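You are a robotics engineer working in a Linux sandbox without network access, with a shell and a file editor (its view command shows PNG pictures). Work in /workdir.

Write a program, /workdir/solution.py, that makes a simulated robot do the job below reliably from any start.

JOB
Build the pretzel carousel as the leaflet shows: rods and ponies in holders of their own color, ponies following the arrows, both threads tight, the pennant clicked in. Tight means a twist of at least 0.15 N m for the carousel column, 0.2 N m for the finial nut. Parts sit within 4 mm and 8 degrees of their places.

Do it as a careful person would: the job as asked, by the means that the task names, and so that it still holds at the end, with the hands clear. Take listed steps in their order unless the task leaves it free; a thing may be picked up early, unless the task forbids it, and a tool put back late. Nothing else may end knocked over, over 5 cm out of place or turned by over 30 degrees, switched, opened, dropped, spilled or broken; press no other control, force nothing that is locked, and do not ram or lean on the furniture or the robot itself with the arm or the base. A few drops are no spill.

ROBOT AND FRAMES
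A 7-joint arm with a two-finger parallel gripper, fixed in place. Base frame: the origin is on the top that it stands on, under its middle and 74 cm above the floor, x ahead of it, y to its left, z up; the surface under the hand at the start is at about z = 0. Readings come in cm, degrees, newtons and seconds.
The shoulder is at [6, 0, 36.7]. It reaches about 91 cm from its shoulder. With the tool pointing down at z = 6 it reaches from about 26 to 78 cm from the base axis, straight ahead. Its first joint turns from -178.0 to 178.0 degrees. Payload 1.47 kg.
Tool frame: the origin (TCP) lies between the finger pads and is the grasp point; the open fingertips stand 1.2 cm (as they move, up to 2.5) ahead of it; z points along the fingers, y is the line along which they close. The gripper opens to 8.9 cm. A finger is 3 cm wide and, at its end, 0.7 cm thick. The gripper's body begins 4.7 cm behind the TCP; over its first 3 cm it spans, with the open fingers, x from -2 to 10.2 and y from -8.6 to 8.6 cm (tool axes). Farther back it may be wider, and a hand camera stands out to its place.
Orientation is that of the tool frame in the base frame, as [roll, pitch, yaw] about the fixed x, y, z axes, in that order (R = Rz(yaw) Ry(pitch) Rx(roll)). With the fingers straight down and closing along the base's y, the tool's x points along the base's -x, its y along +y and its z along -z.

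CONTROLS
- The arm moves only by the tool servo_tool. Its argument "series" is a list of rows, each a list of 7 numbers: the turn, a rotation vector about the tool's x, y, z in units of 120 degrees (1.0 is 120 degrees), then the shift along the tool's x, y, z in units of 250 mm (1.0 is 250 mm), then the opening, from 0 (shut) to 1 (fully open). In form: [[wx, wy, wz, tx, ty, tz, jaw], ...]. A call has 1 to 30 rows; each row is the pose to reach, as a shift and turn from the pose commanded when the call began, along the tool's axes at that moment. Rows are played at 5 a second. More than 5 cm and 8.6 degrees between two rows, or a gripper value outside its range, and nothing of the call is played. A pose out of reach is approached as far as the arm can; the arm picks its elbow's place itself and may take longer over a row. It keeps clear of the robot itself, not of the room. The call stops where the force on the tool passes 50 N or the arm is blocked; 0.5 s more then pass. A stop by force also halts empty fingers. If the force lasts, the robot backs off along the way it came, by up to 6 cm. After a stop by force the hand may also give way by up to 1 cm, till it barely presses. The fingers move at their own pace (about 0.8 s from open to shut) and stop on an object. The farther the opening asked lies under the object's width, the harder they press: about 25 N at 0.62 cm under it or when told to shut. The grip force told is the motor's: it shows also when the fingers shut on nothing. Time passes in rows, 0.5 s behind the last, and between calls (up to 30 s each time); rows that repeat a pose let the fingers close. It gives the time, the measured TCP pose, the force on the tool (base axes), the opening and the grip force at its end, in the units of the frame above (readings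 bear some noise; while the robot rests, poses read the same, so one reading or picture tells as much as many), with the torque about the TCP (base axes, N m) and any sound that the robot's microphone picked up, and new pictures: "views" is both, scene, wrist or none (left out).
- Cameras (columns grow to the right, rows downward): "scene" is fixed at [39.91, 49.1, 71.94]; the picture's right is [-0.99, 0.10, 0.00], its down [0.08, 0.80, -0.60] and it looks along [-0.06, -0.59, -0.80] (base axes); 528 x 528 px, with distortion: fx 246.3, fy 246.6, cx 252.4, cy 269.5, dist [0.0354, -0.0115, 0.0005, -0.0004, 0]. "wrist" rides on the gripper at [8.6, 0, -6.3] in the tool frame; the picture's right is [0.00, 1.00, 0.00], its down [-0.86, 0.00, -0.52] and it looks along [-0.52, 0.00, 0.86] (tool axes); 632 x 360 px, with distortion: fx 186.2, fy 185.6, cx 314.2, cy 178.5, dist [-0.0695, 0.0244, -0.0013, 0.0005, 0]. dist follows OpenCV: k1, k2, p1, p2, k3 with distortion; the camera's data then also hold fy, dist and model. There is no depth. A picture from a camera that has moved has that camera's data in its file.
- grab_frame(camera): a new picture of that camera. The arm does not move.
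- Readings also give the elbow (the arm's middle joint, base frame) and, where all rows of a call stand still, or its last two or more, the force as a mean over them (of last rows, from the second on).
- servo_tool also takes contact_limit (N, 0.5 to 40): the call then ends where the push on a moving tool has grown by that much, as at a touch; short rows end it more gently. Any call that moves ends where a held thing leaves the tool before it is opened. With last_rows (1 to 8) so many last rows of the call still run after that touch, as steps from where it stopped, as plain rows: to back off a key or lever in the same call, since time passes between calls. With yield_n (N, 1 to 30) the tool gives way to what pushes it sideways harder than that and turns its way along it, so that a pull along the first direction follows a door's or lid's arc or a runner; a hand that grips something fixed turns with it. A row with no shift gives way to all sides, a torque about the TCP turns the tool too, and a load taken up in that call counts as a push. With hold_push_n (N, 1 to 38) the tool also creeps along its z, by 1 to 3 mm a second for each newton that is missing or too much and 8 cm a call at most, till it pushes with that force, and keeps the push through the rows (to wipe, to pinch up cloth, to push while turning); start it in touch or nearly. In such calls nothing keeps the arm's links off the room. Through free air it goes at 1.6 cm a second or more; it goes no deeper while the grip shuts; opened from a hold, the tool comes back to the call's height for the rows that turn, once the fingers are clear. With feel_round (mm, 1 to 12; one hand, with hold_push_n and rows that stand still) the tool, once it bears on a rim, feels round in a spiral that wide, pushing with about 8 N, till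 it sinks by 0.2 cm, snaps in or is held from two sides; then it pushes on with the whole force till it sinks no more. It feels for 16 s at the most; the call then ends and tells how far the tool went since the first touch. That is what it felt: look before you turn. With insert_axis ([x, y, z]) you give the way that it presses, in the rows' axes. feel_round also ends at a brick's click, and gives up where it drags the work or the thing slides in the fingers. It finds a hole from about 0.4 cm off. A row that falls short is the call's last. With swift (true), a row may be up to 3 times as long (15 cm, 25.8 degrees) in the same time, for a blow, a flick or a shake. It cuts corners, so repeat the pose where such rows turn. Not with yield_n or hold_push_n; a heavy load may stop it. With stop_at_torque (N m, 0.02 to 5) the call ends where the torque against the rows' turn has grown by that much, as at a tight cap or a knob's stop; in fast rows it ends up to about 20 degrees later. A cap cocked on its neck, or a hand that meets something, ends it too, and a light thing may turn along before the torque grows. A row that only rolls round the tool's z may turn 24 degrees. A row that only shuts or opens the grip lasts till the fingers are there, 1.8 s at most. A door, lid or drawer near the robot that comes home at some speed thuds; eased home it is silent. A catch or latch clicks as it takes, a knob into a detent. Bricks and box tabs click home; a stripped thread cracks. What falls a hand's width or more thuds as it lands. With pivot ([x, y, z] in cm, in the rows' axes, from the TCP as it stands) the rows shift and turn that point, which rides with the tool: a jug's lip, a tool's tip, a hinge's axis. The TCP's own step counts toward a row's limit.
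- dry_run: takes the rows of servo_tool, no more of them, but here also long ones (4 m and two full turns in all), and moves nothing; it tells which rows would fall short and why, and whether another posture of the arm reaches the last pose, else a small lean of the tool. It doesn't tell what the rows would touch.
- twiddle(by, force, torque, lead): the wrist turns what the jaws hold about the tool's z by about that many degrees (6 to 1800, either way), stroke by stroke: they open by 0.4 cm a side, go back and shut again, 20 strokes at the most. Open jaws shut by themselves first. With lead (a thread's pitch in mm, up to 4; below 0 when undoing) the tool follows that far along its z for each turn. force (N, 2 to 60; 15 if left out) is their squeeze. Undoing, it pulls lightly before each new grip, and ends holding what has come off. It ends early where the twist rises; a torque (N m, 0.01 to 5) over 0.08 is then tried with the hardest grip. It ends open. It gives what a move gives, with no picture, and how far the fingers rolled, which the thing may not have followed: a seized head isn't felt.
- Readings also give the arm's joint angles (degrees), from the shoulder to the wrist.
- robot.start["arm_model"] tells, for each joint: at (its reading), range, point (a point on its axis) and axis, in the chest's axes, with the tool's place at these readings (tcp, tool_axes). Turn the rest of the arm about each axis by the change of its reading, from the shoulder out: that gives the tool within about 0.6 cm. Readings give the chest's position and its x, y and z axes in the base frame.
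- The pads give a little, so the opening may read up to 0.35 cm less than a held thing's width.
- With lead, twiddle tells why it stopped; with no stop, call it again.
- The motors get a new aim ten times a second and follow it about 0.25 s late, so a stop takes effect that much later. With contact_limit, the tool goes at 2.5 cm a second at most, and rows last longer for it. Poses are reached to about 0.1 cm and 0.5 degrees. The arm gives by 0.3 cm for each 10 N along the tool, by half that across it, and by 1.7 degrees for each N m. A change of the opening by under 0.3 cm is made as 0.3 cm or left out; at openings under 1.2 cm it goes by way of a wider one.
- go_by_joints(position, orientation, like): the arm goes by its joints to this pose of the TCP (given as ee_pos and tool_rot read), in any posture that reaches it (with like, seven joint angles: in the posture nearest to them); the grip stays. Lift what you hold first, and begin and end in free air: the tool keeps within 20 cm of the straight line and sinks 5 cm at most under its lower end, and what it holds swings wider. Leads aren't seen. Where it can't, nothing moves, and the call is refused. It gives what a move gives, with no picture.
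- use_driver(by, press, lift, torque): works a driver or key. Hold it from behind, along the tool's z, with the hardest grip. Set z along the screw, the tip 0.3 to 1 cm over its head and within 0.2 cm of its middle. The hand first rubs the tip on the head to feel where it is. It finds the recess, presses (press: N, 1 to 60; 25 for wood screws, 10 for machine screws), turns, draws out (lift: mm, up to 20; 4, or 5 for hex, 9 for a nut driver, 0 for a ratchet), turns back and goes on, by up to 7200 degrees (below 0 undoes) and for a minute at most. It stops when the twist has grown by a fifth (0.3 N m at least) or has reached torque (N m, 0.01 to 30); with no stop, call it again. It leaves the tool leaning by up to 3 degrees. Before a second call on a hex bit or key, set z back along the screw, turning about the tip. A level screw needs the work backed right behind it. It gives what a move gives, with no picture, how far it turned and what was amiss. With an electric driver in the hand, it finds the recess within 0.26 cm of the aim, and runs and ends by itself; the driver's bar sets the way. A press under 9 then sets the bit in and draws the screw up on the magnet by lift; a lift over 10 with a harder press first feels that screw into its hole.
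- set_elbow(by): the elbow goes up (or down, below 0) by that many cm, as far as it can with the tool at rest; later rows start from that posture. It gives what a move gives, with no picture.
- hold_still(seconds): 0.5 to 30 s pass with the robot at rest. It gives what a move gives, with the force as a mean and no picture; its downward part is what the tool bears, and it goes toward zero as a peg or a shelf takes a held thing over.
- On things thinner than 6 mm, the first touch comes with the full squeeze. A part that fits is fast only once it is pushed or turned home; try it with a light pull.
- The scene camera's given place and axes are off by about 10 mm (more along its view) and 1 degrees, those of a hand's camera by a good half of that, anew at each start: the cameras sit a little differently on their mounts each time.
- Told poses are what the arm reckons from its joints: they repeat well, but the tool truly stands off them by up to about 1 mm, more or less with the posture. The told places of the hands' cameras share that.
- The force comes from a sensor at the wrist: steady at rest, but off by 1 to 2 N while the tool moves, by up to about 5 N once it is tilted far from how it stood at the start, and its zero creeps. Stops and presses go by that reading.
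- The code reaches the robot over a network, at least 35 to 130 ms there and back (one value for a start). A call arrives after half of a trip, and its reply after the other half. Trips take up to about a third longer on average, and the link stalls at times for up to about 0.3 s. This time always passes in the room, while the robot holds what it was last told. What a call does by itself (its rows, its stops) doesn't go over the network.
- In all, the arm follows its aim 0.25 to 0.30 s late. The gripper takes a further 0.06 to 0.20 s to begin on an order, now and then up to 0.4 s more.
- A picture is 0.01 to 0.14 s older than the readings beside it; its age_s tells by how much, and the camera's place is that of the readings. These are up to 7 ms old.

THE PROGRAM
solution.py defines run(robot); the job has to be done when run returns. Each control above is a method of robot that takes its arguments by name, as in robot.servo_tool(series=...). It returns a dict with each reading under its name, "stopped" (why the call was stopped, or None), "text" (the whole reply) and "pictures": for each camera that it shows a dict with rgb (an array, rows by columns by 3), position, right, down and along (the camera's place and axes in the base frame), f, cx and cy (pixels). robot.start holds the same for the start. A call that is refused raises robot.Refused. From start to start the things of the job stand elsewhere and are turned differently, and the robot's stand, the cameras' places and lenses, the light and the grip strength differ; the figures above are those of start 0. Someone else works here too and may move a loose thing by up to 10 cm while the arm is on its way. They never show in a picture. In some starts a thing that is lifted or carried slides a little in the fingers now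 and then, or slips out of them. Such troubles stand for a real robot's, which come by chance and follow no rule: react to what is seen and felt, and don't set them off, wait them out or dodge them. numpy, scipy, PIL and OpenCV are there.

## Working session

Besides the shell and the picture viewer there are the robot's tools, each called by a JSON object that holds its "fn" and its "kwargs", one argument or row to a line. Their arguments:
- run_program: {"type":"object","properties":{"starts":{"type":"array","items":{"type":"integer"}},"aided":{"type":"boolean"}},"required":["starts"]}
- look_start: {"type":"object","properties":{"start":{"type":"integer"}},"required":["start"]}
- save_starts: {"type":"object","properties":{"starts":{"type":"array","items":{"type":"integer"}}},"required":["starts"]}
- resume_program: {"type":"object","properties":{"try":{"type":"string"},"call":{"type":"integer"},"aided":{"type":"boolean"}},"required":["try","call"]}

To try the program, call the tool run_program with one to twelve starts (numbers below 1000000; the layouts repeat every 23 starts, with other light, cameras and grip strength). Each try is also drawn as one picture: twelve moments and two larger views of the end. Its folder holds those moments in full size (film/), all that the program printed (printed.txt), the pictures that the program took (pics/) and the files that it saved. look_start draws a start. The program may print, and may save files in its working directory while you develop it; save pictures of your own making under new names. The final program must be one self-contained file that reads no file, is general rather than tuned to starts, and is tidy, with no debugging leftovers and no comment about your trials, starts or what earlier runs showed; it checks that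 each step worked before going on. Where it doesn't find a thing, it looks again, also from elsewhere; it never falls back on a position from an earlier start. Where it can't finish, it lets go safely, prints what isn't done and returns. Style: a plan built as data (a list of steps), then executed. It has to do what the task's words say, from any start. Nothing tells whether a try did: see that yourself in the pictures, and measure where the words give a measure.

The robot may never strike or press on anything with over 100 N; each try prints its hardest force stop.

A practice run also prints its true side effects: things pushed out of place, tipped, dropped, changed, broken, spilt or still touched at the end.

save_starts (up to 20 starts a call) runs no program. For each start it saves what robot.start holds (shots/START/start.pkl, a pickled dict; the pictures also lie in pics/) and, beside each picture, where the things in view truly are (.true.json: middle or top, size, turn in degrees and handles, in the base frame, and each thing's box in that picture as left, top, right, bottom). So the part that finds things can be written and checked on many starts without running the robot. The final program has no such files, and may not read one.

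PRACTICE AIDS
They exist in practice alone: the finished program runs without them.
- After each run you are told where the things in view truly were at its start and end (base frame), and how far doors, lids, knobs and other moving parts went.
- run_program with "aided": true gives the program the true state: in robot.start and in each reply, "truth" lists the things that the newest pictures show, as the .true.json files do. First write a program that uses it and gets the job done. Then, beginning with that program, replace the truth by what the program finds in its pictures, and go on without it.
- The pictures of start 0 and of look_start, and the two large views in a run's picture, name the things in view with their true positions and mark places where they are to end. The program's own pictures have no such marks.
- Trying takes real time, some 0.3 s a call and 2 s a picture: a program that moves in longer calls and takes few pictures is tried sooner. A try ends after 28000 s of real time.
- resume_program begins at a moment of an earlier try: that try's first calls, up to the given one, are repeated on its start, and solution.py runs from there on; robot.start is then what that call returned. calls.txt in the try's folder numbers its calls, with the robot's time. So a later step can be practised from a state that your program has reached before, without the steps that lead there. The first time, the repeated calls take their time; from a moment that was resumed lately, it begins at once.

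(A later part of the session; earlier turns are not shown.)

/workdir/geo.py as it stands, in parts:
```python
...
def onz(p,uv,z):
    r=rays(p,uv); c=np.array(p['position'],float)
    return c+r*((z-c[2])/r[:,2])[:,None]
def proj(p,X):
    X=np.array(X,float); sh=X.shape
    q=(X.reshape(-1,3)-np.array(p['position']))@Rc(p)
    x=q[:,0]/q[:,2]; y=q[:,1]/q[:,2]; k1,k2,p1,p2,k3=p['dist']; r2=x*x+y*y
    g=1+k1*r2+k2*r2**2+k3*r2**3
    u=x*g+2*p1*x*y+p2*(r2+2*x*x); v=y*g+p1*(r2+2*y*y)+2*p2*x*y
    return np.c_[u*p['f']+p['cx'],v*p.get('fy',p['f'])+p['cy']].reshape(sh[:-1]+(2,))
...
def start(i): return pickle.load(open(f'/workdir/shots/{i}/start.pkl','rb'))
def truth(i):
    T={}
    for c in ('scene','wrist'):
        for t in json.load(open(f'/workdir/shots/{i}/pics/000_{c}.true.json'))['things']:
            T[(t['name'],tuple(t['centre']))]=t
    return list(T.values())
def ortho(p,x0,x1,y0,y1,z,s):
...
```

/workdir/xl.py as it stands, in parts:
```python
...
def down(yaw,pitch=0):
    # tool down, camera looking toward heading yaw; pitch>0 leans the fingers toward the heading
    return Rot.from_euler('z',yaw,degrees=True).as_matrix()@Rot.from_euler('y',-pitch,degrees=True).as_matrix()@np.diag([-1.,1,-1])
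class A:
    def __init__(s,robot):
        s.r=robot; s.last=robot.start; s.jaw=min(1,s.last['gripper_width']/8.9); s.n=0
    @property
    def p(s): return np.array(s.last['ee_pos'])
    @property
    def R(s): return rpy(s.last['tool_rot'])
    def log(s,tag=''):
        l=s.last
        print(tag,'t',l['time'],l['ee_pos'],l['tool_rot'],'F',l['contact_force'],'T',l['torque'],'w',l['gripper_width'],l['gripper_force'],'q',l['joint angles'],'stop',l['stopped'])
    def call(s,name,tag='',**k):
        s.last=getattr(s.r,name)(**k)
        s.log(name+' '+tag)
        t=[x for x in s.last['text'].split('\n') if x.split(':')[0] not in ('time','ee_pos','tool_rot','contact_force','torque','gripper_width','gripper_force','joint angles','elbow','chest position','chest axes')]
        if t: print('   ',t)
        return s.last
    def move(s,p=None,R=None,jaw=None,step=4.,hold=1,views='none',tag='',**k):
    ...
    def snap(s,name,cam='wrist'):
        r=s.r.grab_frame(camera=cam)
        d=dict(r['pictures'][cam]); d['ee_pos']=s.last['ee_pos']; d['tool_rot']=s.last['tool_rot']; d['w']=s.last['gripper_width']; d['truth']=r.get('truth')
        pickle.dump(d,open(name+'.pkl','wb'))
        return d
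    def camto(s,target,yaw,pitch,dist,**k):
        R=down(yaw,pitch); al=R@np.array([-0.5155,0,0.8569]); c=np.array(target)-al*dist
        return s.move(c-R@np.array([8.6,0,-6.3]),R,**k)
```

```bash
cd /workdir; ls runs/004_start6 runs/004_start6/pics | head -60; python3 -c "
from geo import *
import glob
d='runs/004_start6/'
import os
f=lambda n: pickle.load(open(glob.glob(d+'**/'+n+'.pkl',recursive=True)[0],'rb'))
o=np.array([44.7,-8.3,0.3]); u=np.array([0.052,0.9987,0]); v=np.array([0.485,-0.025,0.875])
def rect(p,u0,v0,w,h,s):
    U,V=np.meshgrid(np.arange(u0+w,u0-w,-s),np.arange(v0+h,v0-h,-s))
    uv=proj(p,o+U[...,None]*u+V[...,None]*v).astype(np.float32)
    return cv2.remap(p['rgb'],uv[...,0],uv[...,1],cv2.INTER_CUBIC)[:,:,::-1]
cv2.imwrite('v/a.png',rect(f('L_all'),0,16,23,17,0.04))
t=[rect(f(f'L{k}'),uu,21.5,6,5,0.03) for k,uu in enumerate((15,5,-5,-15))]
b=[rect(f(f'L{k+4}'),uu,13,6,5,0.03) for k,uu in enumerate((-15,-5,5,15))][::-1]
c=[rect(f(f'L{k+8}'),uu,5,12,5,0.03) for k,uu in enumerate((10,-10))]
cv2.imwrite('v/b.png',np.vstack([np.hstack(t),np.hstack(b),np.hstack(c)]))
"
```

```text
runs/004_start6:
L0.pkl
L1.pkl
L2.pkl
L3.pkl
L4.pkl
L5.pkl
L6.pkl
L7.pkl
L8.pkl
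L9.pkl
L_all.pkl
calls.txt
film
film.png
pics
printed.txt
solution.py

runs/004_start6/pics:
000_scene.json
000_scene.png
000_wrist.json
000_wrist.png
003_wrist.json
003_wrist.png
005_wrist.json
005_wrist.png
008_wrist.json
008_wrist.png
010_wrist.json
010_wrist.png
012_wrist.json
012_wrist.png
014_wrist.json
014_wrist.png
017_wrist.json
017_wrist.png
019_wrist.json
019_wrist.png
021_wrist.json
021_wrist.png
023_wrist.json
023_wrist.png
026_wrist.json
026_wrist.png
```

View /workdir/v/b.png

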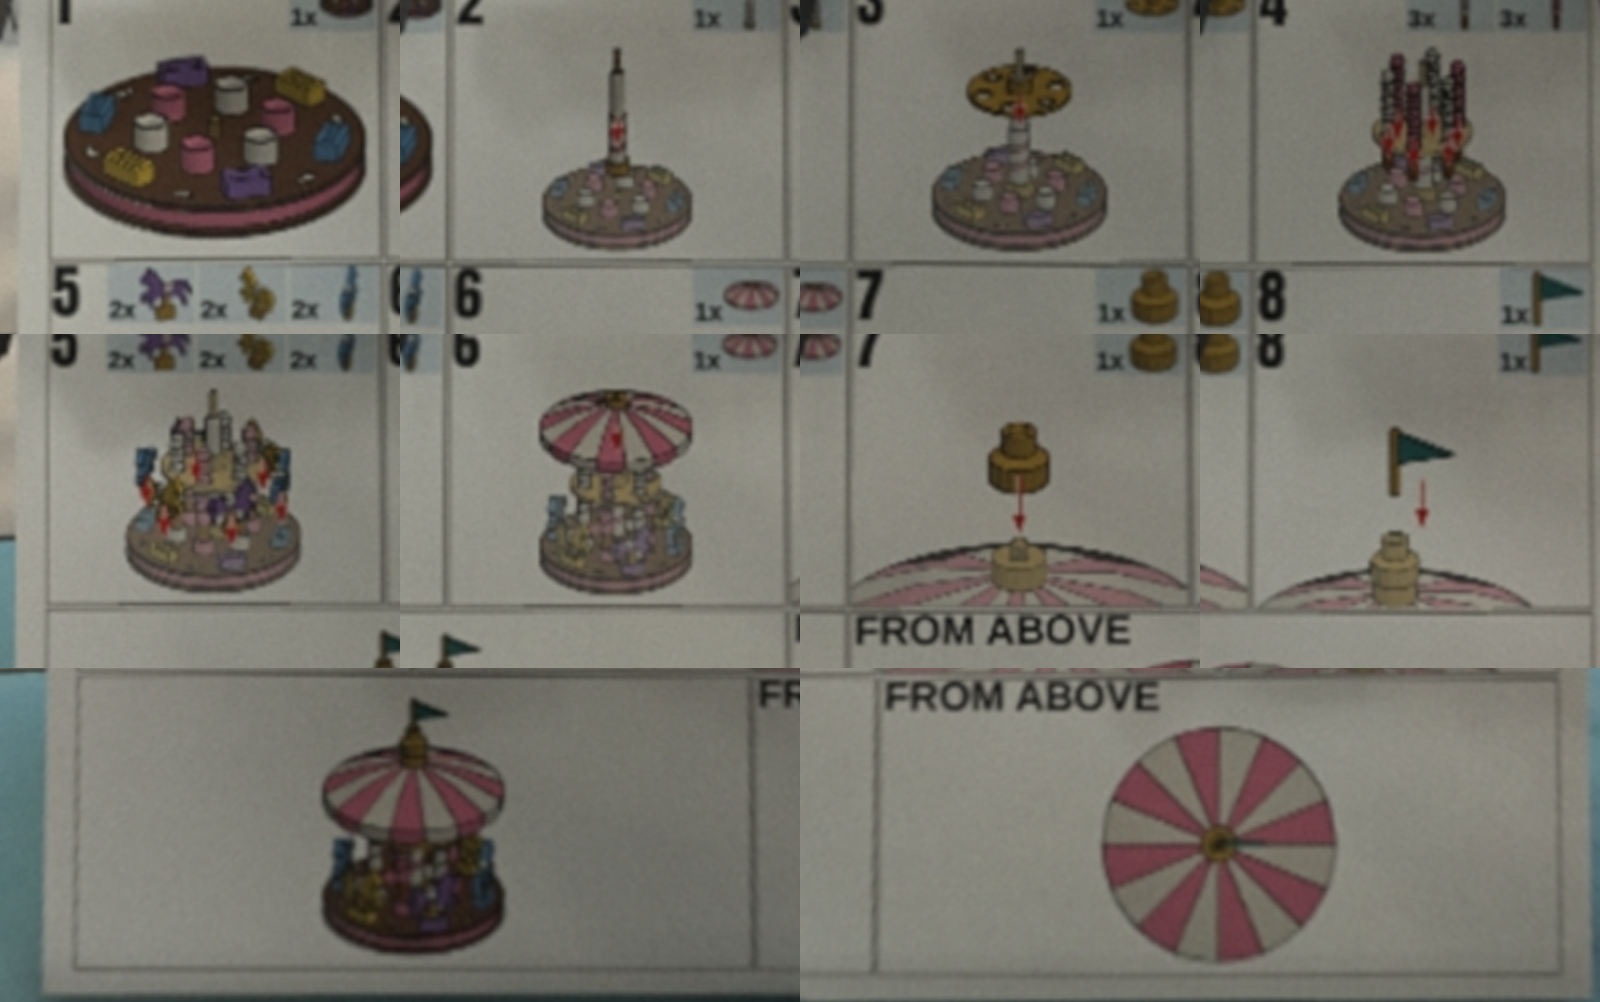

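```bash
cd /workdir; python3 - <<'E'
s=open('xl.py').read()
s=s.replace("print(tag,'t'","P(tag,'t'").replace("if t: print('   ',t)","if t: P('   ',t)")
s=s.replace("class A:","def P(*a):\n    with open('log.txt','a') as f: print(*a,file=f)\nclass A:")
open('xl.py','w').write(s)
from geo import *
s=start(21); c=s['pictures']['scene']
print(onz(c,[(154,867-528),(181,841-528),(288,807-528)],1))
print([(t['name'],t['centre']) for t in truth(21)])
E
cat > solution.py <<'E'
import sys; sys.path.insert(0,'/workdir')
from xl import *
def run(robot):
    a=A(robot)
    P(robot.start['truth'][0])
    def look(n,t,yaw,pitch,d):
        a.camto(t,yaw,pitch,d); a.snap(n)
    a.move([40,5,33],down(0))
    b=[47.1,1.3,3]
    look('base0',b,0,-31,22)
    look('base1',b,0,-31,15)
    look('base2',b,0,0,16)
    look('base3',b,45,15,16)
    a.move(a.p+[0,0,10])
    g=[63.4,14.5,1]
    look('guide0',g,45,-31,15)
    look('guide1',g,45,10,15)
    a.move(a.p+[0,0,10])
    g=[73.7,31.1,3]
    look('can0',g,30,0,22)
    look('can1',g,30,25,20)
    g=[56,31,1]
    look('nut0',g,45,-31,14)
    look('nut1',g,45,20,14)
    a.move(a.p+[0,0,10])
    g=[52,22,1]
    look('pl0',g,45,-31,14)
    look('pl1',g,45,20,14)
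    a.move(a.p+[0,0,10])
    g=[41.9,27,1]
    look('col0',g,120,-31,14)
    look('col1',g,120,15,14)
    look('col2',[36,23.5,1],50,15,14)
    a.move(a.p+[0,0,25])
    a.move([36,-3,30],down(-50))
    look('rod0',[32,-7,13],-50,-31,17)
    a.move([45,5,30],down(-50))
    a.move([42,0,30],down(-130))
    look('rod1',[32,-7,9],-130,20,20)
    look('rod2',[25,1,7],-130,10,20)
    a.move(a.p+[0,0,15])
    a.move([25,-25,30],down(-113))
    look('pony0',[20,-22,5],-113,-31,20)
    a.move([30,-28,30],down(-180))
    look('pony1',[23.9,-28.5,5],-203,20,16)
    a.move(a.p+[0,0,15])
E
```

```text
[[55.6860977  32.51938248  1.        ]
 [51.66181778 23.19148812  1.        ]
 [22.60434186  2.73595457  1.        ]]
[('carousel base', [47.1, 1.3, 2.1]), ('rod guide', [63.4, 14.5, 1.0]), ('pink pretzel rod', [25.7, 0.3, 7.4]), ('white pretzel rod', [33.1, -8.4, 7.4]), ('pink pretzel rod', [28.2, -2.6, 7.4]), ('white pretzel rod', [35.5, -11.3, 7.4]), ('pink pretzel rod', [30.6, -5.5, 7.4]), ('white pretzel rod', [38.0, -14.2, 7.4]), ('blue pony', [16.3, -15.8, 4.0]), ('yellow pony', [21.8, -18.2, 4.0]), ('purple pony', [27.3, -20.6, 4.0]), ('blue pony', [12.9, -23.7, 4.0]), ('yellow pony', [18.4, -26.1, 4.0]), ('purple pony', [23.9, -28.5, 4.0]), ('striped canopy', [73.7, 31.1, 2.9]), ('carousel column', [41.9, 27.0, 1.1])]
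```

```bash
cd /workdir; sed -i "s/look('pony1',\[23.9,-28.5,5\],-203,20,16)/look('pony1',[23.9,-28.5,5],-203,10,15)/; s/g=\[56,31,1\]/g=[55.7,32.5,1]/; s/g=\[52,22,1\]/g=[51.7,23.2,1]/" solution.py
```

```text
(no output)
```

{"fn": "run_program", "kwargs": {
  "starts": [21],
  "aided": true
}}

```text
start 21: the program ran to its end; ended at 59 s after 53 calls; force stops 0; side effects: pressed on wallx- with the arm or base; picture: runs/005_start21/film.png
truly, at the start (base frame, cm): carousel base middle [47.1, 1.3, 2.1], turned -136.0 degrees; rod guide middle [63.4, 14.5, 1.0], turned -121.0 degrees; pink pretzel rod middle [25.7, 0.3, 7.4], turned 40.0 degrees; white pretzel rod middle [33.1, -8.4, 7.4], turned 40.0 degrees; pink pretzel rod middle [28.2, -2.6, 7.4], turned 40.0 degrees; white pretzel rod middle [35.5, -11.3, 7.4], turned 40.0 degrees; pink pretzel rod middle [30.6, -5.5, 7.4], turned 40.0 degrees; white pretzel rod middle [38.0, -14.2, 7.4], turned 40.0 degrees; blue pony middle [16.3, -15.8, 4.0], turned -113.0 degrees; yellow pony middle [21.8, -18.2, 4.0], turned -113.0 degrees; purple pony middle [27.3, -20.6, 4.0], turned -113.0 degrees; blue pony middle [12.9, -23.7, 4.0], turned -113.0 degrees; yellow pony middle [18.4, -26.1, 4.0], turned -113.0 degrees; purple pony middle [23.9, -28.5, 4.0], turned -113.0 degrees; striped canopy middle [73.7, 31.1, 2.9], turned 48.0 degrees; carousel column middle [41.9, 27.0, 1.1], turned 32.0 degrees
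truly, at the end (base frame, cm): carousel base middle [47.1, 1.3, 2.1], turned -136.0 degrees; rod guide middle [63.4, 14.5, 1.0], turned -121.0 degrees; pink pretzel rod middle [25.7, 0.3, 7.4], turned 40.0 degrees; white pretzel rod middle [33.1, -8.4, 7.4], turned 40.0 degrees; pink pretzel rod middle [28.2, -2.6, 7.4], turned 40.0 degrees; white pretzel rod middle [35.5, -11.3, 7.4], turned 40.0 degrees; pink pretzel rod middle [30.6, -5.5, 7.4], turned 40.0 degrees; white pretzel rod middle [38.0, -14.2, 7.4], turned 40.0 degrees; blue pony middle [16.3, -15.8, 4.0], turned -113.0 degrees; yellow pony middle [21.8, -18.2, 4.0], turned -113.0 degrees; purple pony middle [27.3, -20.6, 4.0], turned -113.0 degrees; blue pony middle [12.9, -23.7, 4.0], turned -113.0 degrees; yellow pony middle [18.4, -26.1, 4.0], turned -113.0 degrees; purple pony middle [23.9, -28.5, 4.0], turned -113.0 degrees; striped canopy middle [73.7, 31.1, 2.9], turned 48.0 degrees; carousel column middle [41.9, 27.0, 1.1], turned 32.0 degrees
```

```bash
cd /workdir; cat > mont.py <<'E'
import sys,pickle,cv2,numpy as np,glob
# mont.py rundir scale cols crop names...
d=sys.argv[1]; sc=float(sys.argv[2]); cols=int(sys.argv[3]); crop=[int(x) for x in sys.argv[4].split(',')]
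ims=[]
for n in sys.argv[5:]:
    try: im=pickle.load(open(f'{d}/{n}.pkl','rb'))['rgb'][:,:,::-1]
    except FileNotFoundError: im=cv2.imread(glob.glob(f'{d}/pics/{n}*.png')[0])
    im=im[crop[1]:crop[3],crop[0]:crop[2]]
    im=cv2.resize(im,None,fx=sc,fy=sc,interpolation=cv2.INTER_CUBIC)
    cv2.putText(im,n,(3,15),0,0.55,(0,255,255),1); ims.append(im)
while len(ims)%cols: ims.append(np.zeros_like(ims[0]))
cv2.imwrite('v/a.png',np.vstack([np.hstack(ims[i:i+cols]) for i in range(0,len(ims),cols)]))
E
grep -v allow runs/005_start21/log.txt | cut -c1-200 | tail -22; python3 mont.py runs/005_start21 2 2 136,0,496,330 base0 base1 base2 base3
```

```text
servo_tool  t 19.3 [63.0, 32.07, 8.33] [-178.4, -5.3, -141.9] F [0.4, 0.2, 0.1] T [-0.01, 0.07, 0.0] w 8.88 0.0 q [175.0, -93.3, -90.1, 62.9, -92.6, 93.9, -160.2] stop None
servo_tool  t 20.9 [55.23, 31.92, 6.81] [-179.7, 19.9, -135.2] F [-0.2, 0.0, 0.3] T [-0.01, -0.01, -0.01] w 8.88 0.0 q [145.0, -96.6, -98.7, 110.6, -110.7, 67.8, -145.4] stop None
servo_tool  t 22.4 [55.26, 31.95, 16.85] [-179.7, 19.9, -135.1] F [-0.1, -0.1, 0.5] T [-0.01, 0.01, 0.0] w 8.88 0.1 q [144.5, -90.1, -88.2, 112.8, -100.6, 75.3, -146.2] stop None
servo_tool  t 24.4 [54.7, 26.6, 6.07] [179.9, -26.9, -134.9] F [-0.3, 0.4, 0.3] T [-0.02, -0.05, 0.02] w 8.88 0.0 q [175.3, -96.0, -89.9, 64.1, -88.4, 113.4, -164.3] stop None
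servo_tool  t 26.4 [51.23, 22.73, 6.79] [179.8, 20.0, -135.1] F [0.0, -0.3, 0.2] T [0.04, 0.03, 0.02] w 8.88 0.1 q [125.1, -95.5, -101.7, 127.4, -111.7, 66.7, -148.7] stop None
servo_tool  t 27.8 [51.24, 22.69, 16.82] [179.8, 20.0, -135.1] F [-0.1, -0.1, 0.0] T [0.02, 0.0, 0.0] w 8.88 0.0 q [124.4, -89.8, -88.4, 129.7, -98.7, 73.7, -149.5] stop None
servo_tool  t 29.8 [45.0, 27.06, 10.34] [-171.0, -8.4, -94.7] F [0.1, 0.0, 0.1] T [0.01, 0.01, 0.0] w 8.88 0.1 q [149.8, -75.4, -98.6, 121.5, -90.2, 84.2, -175.3] stop None
servo_tool  t 30.7 [44.97, 27.07, 10.37] [-171.1, -8.2, -94.7] F [-0.2, 0.1, 0.3] T [0.0, -0.01, 0.01] w 8.88 0.1 q [149.7, -75.5, -98.5, 121.6, -90.2, 84.2, -175.3] stop None
servo_tool  t 32.7 [35.87, 23.35, 6.89] [-179.8, 14.8, -129.8] F [0.0, 0.0, 0.1] T [-0.01, 0.01, -0.01] w 8.88 0.1 q [122.3, -83.1, -105.4, 149.1, -110.7, 65.5, -134.9] stop None
servo_tool  t 35.0 [35.88, 23.33, 31.92] [-179.7, 14.8, -129.7] F [0.0, -0.4, 0.1] T [0.05, 0.01, 0.01] w 8.88 0.1 q [119.3, -76.5, -59.3, 142.6, -66.5, 85.0, -142.9] stop None
servo_tool  t 38.3 [35.93, -2.99, 29.89] [-179.8, -0.2, 129.9] F [-0.1, -0.1, 0.3] T [0.03, 0.0, 0.0] w 8.88 0.1 q [74.4, -76.4, -56.9, 145.1, -54.7, 96.6, -84.3] stop None
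servo_tool  t 40.5 [36.41, -4.3, 26.69] [-179.2, -9.3, 130.5] F [-0.4, -0.1, 0.2] T [0.0, -0.06, -0.01] w 8.88 0.0 q [74.5, -77.9, -66.0, 141.7, -54.3, 95.5, -89.8] stop stopped in row 3: the arm was 
servo_tool  t 42.2 [45.04, 5.04, 30.05] [179.9, -0.2, 129.9] F [-0.4, 0.0, -0.1] T [0.0, -0.05, 0.0] w 8.88 0.3 q [98.2, -63.8, -68.3, 129.8, -56.4, 88.3, -77.3] stop None
servo_tool  t 45.0 [41.95, -0.03, 29.96] [179.9, 0.1, 49.9] F [0.0, 0.0, 0.0] T [-0.01, 0.0, 0.0] w 8.88 0.0 q [77.9, -53.8, -63.1, 137.4, -47.3, 79.2, -9.9] stop None
servo_tool  t 46.5 [35.43, -2.98, 18.6] [179.9, 20.1, 50.4] F [0.1, 0.6, 0.4] T [-0.05, 0.0, 0.01] w 8.88 0.0 q [84.7, -42.7, -78.4, 146.9, -54.2, 77.2, -4.4] stop None
servo_tool  t 48.0 [27.31, 3.73, 17.34] [179.8, 9.9, 49.8] F [-0.2, -0.3, 0.2] T [0.06, -0.03, 0.0] w 8.88 0.1 q [71.2, -54.6, -63.6, 166.5, -55.1, 71.3, 7.1] stop None
servo_tool  t 49.6 [27.34, 3.72, 32.41] [179.8, 9.9, 49.8] F [-0.2, 0.2, 0.0] T [-0.03, -0.02, 0.0] w 8.88 0.1 q [71.4, -63.1, -39.3, 150.7, -34.0, 96.7, 3.5] stop None
servo_tool  t 52.1 [27.93, 0.83, 32.0] [-179.5, 9.2, 52.3] F [-0.6, -0.4, 0.0] T [0.07, -0.09, 0.01] w 8.88 0.0 q [68.1, -66.8, -41.5, 151.1, -37.5, 98.6, -2.8] stop stopped in row 3: the arm was bloc
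servo_tool  t 55.0 [28.43, 0.79, 31.2] [-178.7, 8.5, 53.2] F [-0.1, 0.0, 0.5] T [0.01, -0.03, 0.01] w 8.88 0.0 q [68.0, -66.9, -43.5, 151.6, -38.7, 97.0, -4.2] stop stopped in row 2: the arm was block
servo_tool  t 56.0 [28.61, -1.27, 31.0] [-178.9, 8.1, 49.4] F [0.0, 0.0, 0.1] T [0.01, 0.01, 0.0] w 8.88 0.1 q [64.3, -68.5, -44.4, 151.7, -40.1, 97.7, -4.4] stop stopped in row 3: the arm was blocked
servo_tool  t 56.8 [28.52, -1.45, 30.76] [-178.7, 8.5, 49.0] F [0.1, 0.1, 0.2] T [-0.01, 0.01, 0.01] w 8.88 0.1 q [63.9, -68.2, -44.8, 152.0, -40.2, 97.6, -4.3] stop stopped in row 2: the arm was bloc
servo_tool  t 58.5 [28.49, -1.47, 45.76] [-178.8, 8.5, 49.0] F [0.0, 0.3, 0.3] T [-0.04, 0.0, 0.0] w 8.88 0.1 q [68.4, -59.3, -32.2, 127.2, -28.2, 114.2, -6.5] stop None
```

View /workdir/v/a.png

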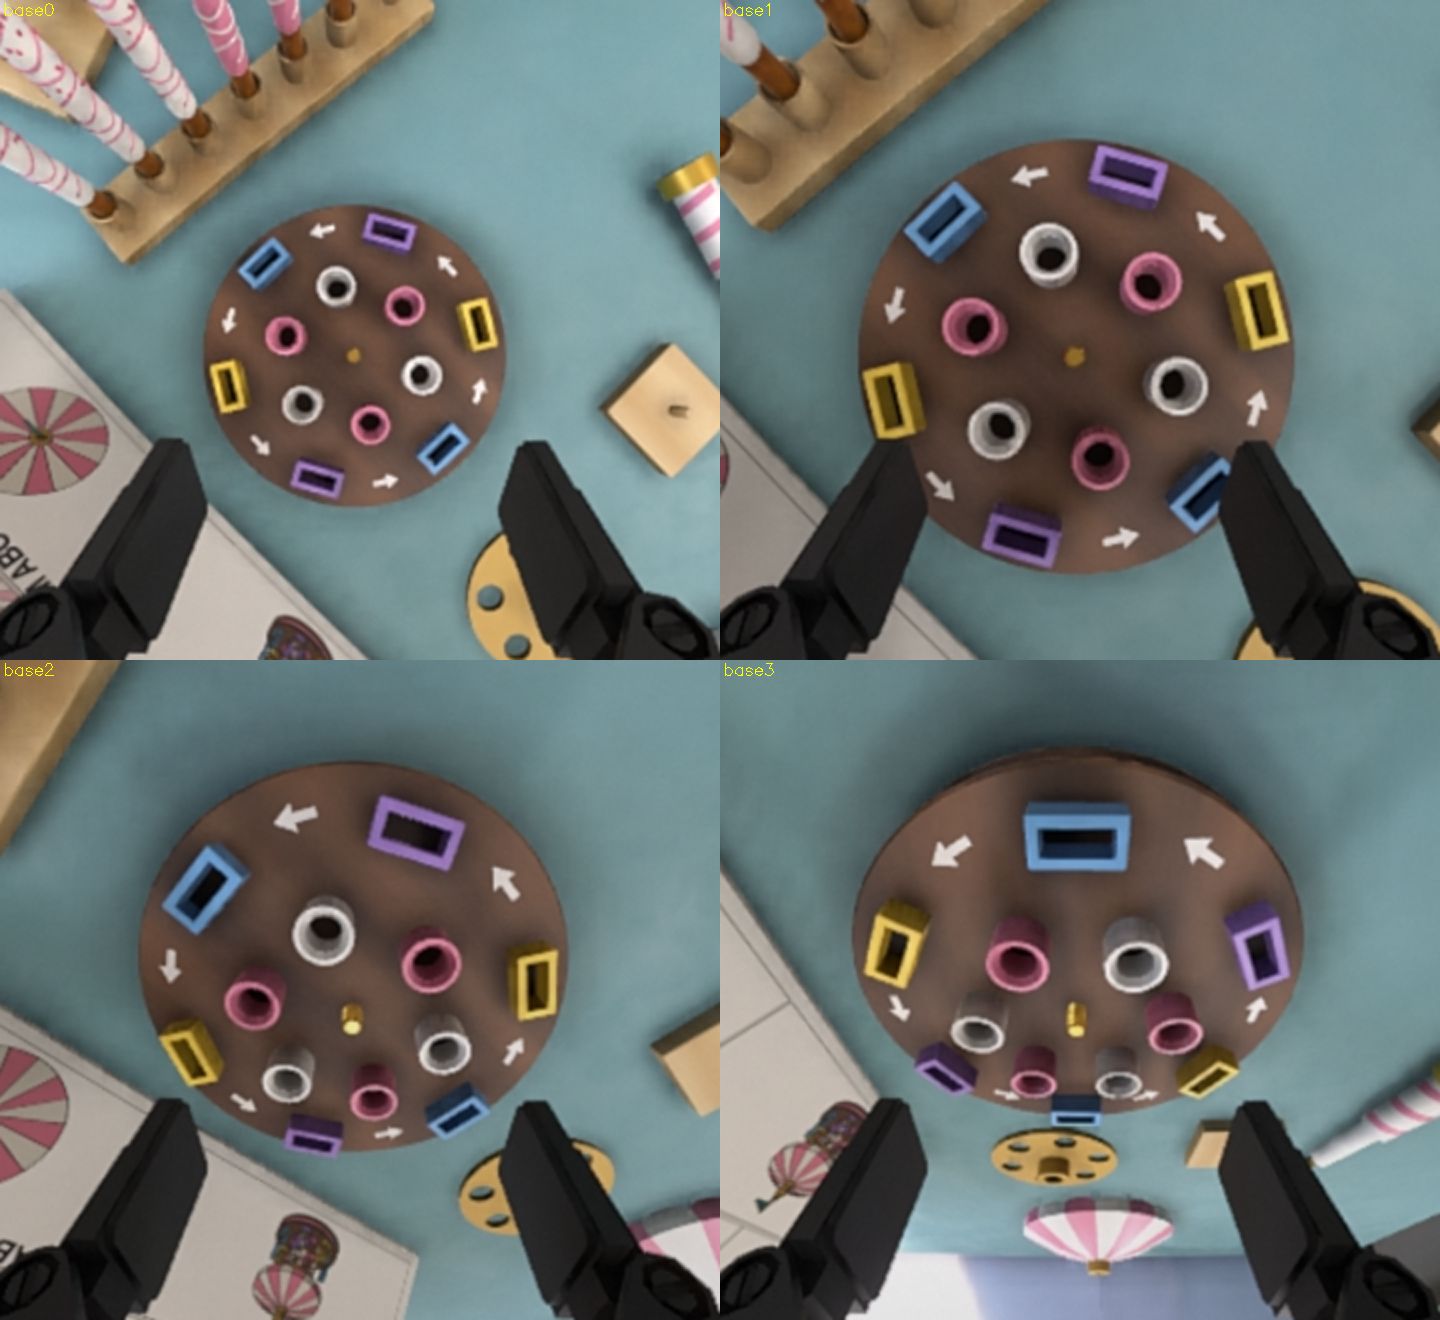

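```bash
cd /workdir; python3 mont.py runs/005_start21 2 3 186,60,446,290 guide0 guide1 can0 can1 nut0 nut1 pl0 pl1 col0 col1 col2 rod2
```

```text
(no output)
```

View /workdir/v/a.png

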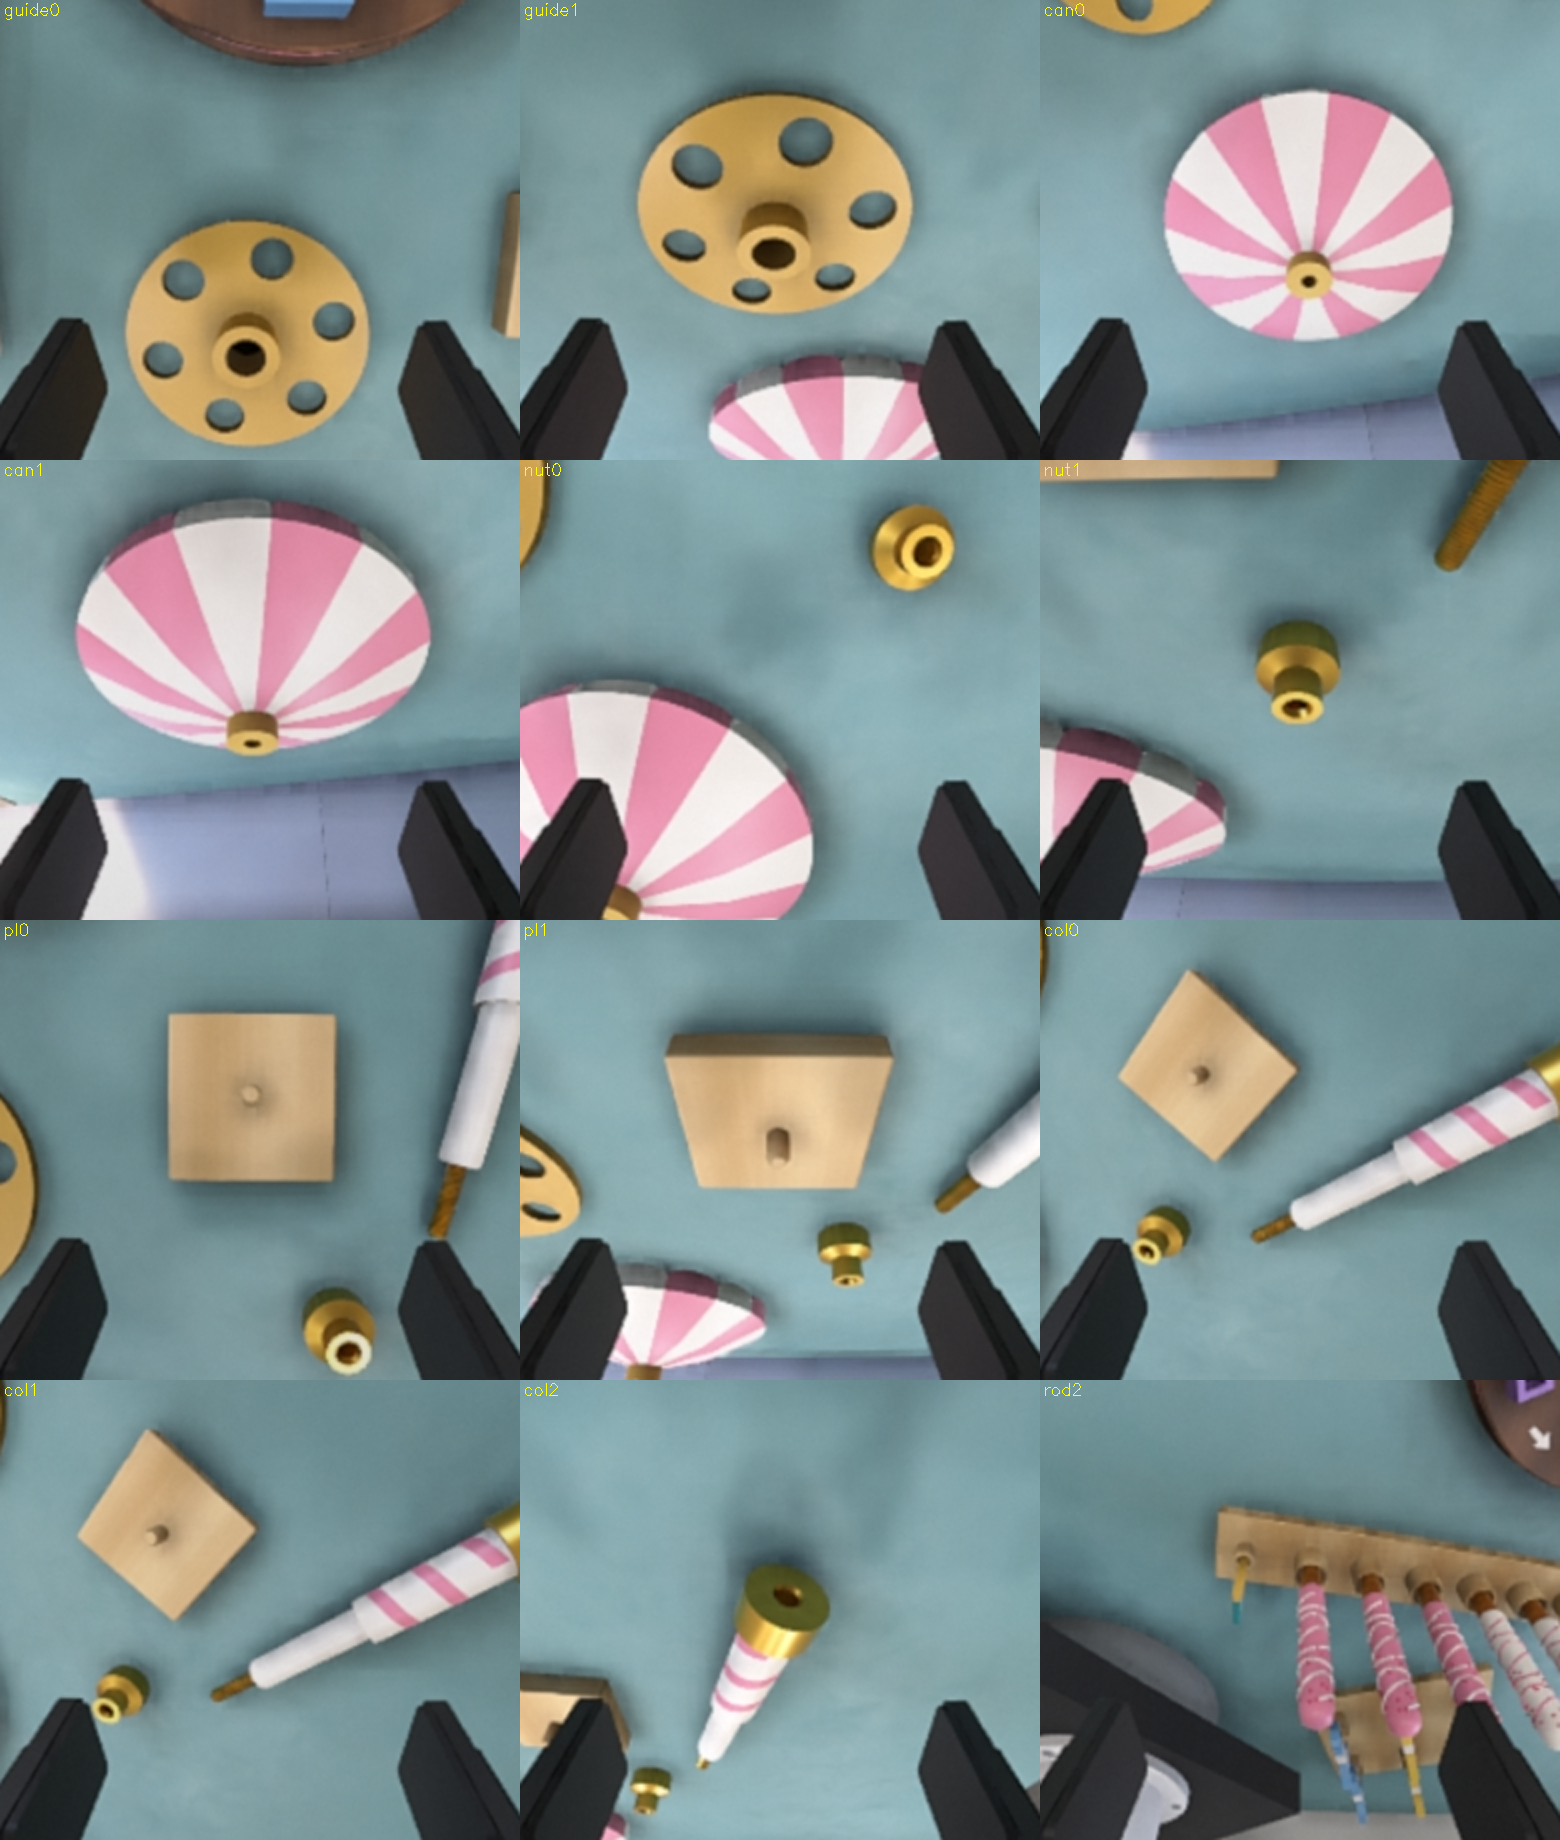

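```bash
cd /workdir; python3 -c "
import pickle,glob
seen={}
for f in sorted(glob.glob('runs/005_start21/*.pkl')):
    d=pickle.load(open(f,'rb'))
    for t in d['truth'] or []:
        seen.setdefault(t['name'],(f,t))
for k,v in seen.items(): print(v)
"; head -5 runs/005_start21/calls.txt | cut -c1-300; grep -m2 blocked runs/005_start21/log.txt | cut -c150-500; ls -la --time-style=full-iso runs/005_start21 | head -8; ls -la --time-style=full-iso solution.py
python3 -c "
from geo import *
for i in (0,1,2,5):
    m=start(i)['arm_model']; print(m['at'],m['tcp'],start(i)['ee_pos'])
"
```

```text
('runs/005_start21/base0.pkl', {'name': 'carousel base', 'centre': [47.1, 1.3, 2.1], 'size': [18.4, 18.4, 4.2], 'yaw': -136.0, 'tilt': 0, 'foot_top_z': [0.0, 4.2]})
('runs/005_start21/base0.pkl', {'name': 'rod guide', 'centre': [63.4, 14.5, 1.0], 'size': [11.0, 10.8, 2.0], 'yaw': -121.0, 'tilt': 0, 'foot_top_z': [0.0, 2.0]})
('runs/005_start21/base0.pkl', {'name': 'pink pretzel rod', 'centre': [25.7, 0.3, 7.4], 'size': [1.5, 1.5, 12.4], 'yaw': 40.0, 'tilt': 0, 'foot_top_z': [1.2, 13.6]})
('runs/005_start21/base0.pkl', {'name': 'white pretzel rod', 'centre': [33.1, -8.4, 7.4], 'size': [1.5, 1.5, 12.4], 'yaw': 40.0, 'tilt': 0, 'foot_top_z': [1.2, 13.6]})
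('runs/005_start21/base0.pkl', {'name': 'blue pony', 'centre': [16.3, -15.8, 4.0], 'size': [5.4, 0.8, 6.0], 'yaw': -113.0, 'tilt': 0, 'foot_top_z': [1.0, 7.0]})
('runs/005_start21/base0.pkl', {'name': 'yellow pony', 'centre': [21.8, -18.2, 4.0], 'size': [5.4, 0.8, 6.0], 'yaw': -113.0, 'tilt': 0, 'foot_top_z': [1.0, 7.0]})
('runs/005_start21/base0.pkl', {'name': 'purple pony', 'centre': [27.3, -20.6, 4.0], 'size': [5.4, 0.8, 6.0], 'yaw': -113.0, 'tilt': 0, 'foot_top_z': [1.0, 7.0]})
('runs/005_start21/base0.pkl', {'name': 'striped canopy', 'centre': [73.7, 31.1, 2.9], 'size': [18.4, 18.4, 5.8], 'yaw': 48.0, 'tilt': 0, 'foot_top_z': [0.0, 5.8]})
('runs/005_start21/base0.pkl', {'name': 'carousel column', 'centre': [41.9, 27.0, 1.1], 'size': [3.0, 3.0, 17.1], 'yaw': 32.0, 'tilt': 93, 'foot_top_z': [-0.9, 3.1]})
1 1.2 s servo_tool
2 3.2 s servo_tool
3 3.2 s grab_frame
4 4.5 s servo_tool
5 4.5 s grab_frame
3, 95.5, -89.8] stop stopped in row 3: the arm was blocked (upper arm on something outside); the commanded pose is now the measured one
arm so far: 102 N', 'stops so far: 1', 'stopped in row 3: the arm was blocked (upper arm on something outside); the commanded pose is now the measured one']
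total 14572
drwxr-xr-x 4 agent agent    4096 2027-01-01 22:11:06.481574036 +0000 .
drwxr-xr-x 5 agent agent    4096 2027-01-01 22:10:07.045571529 +0000 ..
-rw-r--r-- 1 agent agent  685368 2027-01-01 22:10:11.415318650 +0000 base0.pkl
-rw-r--r-- 1 agent agent  685368 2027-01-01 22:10:13.011403232 +0000 base1.pkl
-rw-r--r-- 1 agent agent  685368 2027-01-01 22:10:15.269915107 +0000 base2.pkl
-rw-r--r-- 1 agent agent  685368 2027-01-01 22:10:17.782061864 +0000 base3.pkl
-rw-r--r-- 1 agent agent    1094 1970-01-01 00:00:00.000000000 +0000 calls.txt
-rw-r--r-- 1 agent agent 1322 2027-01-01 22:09:50.884539686 +0000 solution.py
[-86.09, -3.5, 1.9, 134.02, 0.12, 49.48, 95.63] [10.27, -41.9, -11.47] [10.28, -41.91, 25.21]
[78.48, -31.9, -70.21, 133.22, -33.89, 63.18, -151.66] [46.27, 0.97, -8.56] [46.28, 0.96, 28.12]
[76.42, 1.41, 5.42, 124.46, -0.15, 54.09, -98.05] [12.53, 45.42, -9.29] [12.55, 45.43, 27.4]
[39.68, 3.01, 6.27, 108.93, -0.36, 68.09, -133.96] [40.19, 35.15, -1.29] [40.16, 35.17, 35.39]
```

View /workdir/runs/005_start21/film.png

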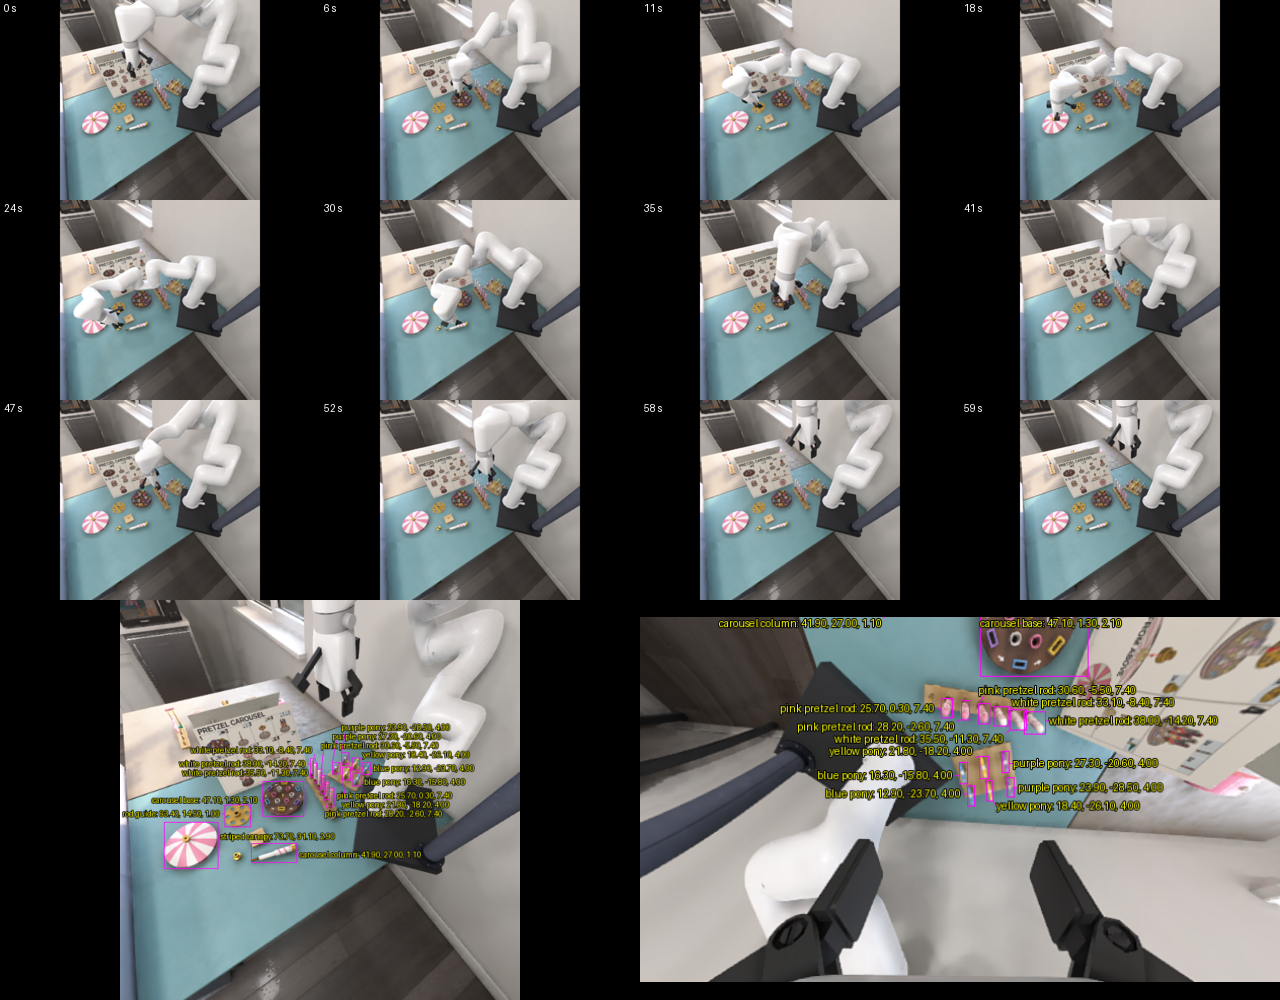

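```bash
cd /workdir; python3 -c "
from geo import *
ims=[]
for i in range(23):
    s=start(i); c=s['pictures']['scene']
    im=ortho(c,-60,120,-110,110,0,0.7)[:,:,::-1].copy()
    f=lambda x,y:(int((x+60)/0.7),int((110-y)/0.7))
    cv2.rectangle(im,f(-14,23),f(14,-13),(0,0,255),1)
    cv2.circle(im,f(6,0),int(72/0.7),(0,255,0),1); cv2.circle(im,f(6,0),int(20/0.7),(0,255,0),1)
    cv2.putText(im,str(i),(5,20),0,0.7,(0,255,255),2)
    ims.append(im)
ims.append(ims[0]*0)
cv2.imwrite('v/a.png',np.vstack([np.hstack(ims[k:k+6]) for k in range(0,24,6)]))
"
```

```text
(no output)
```

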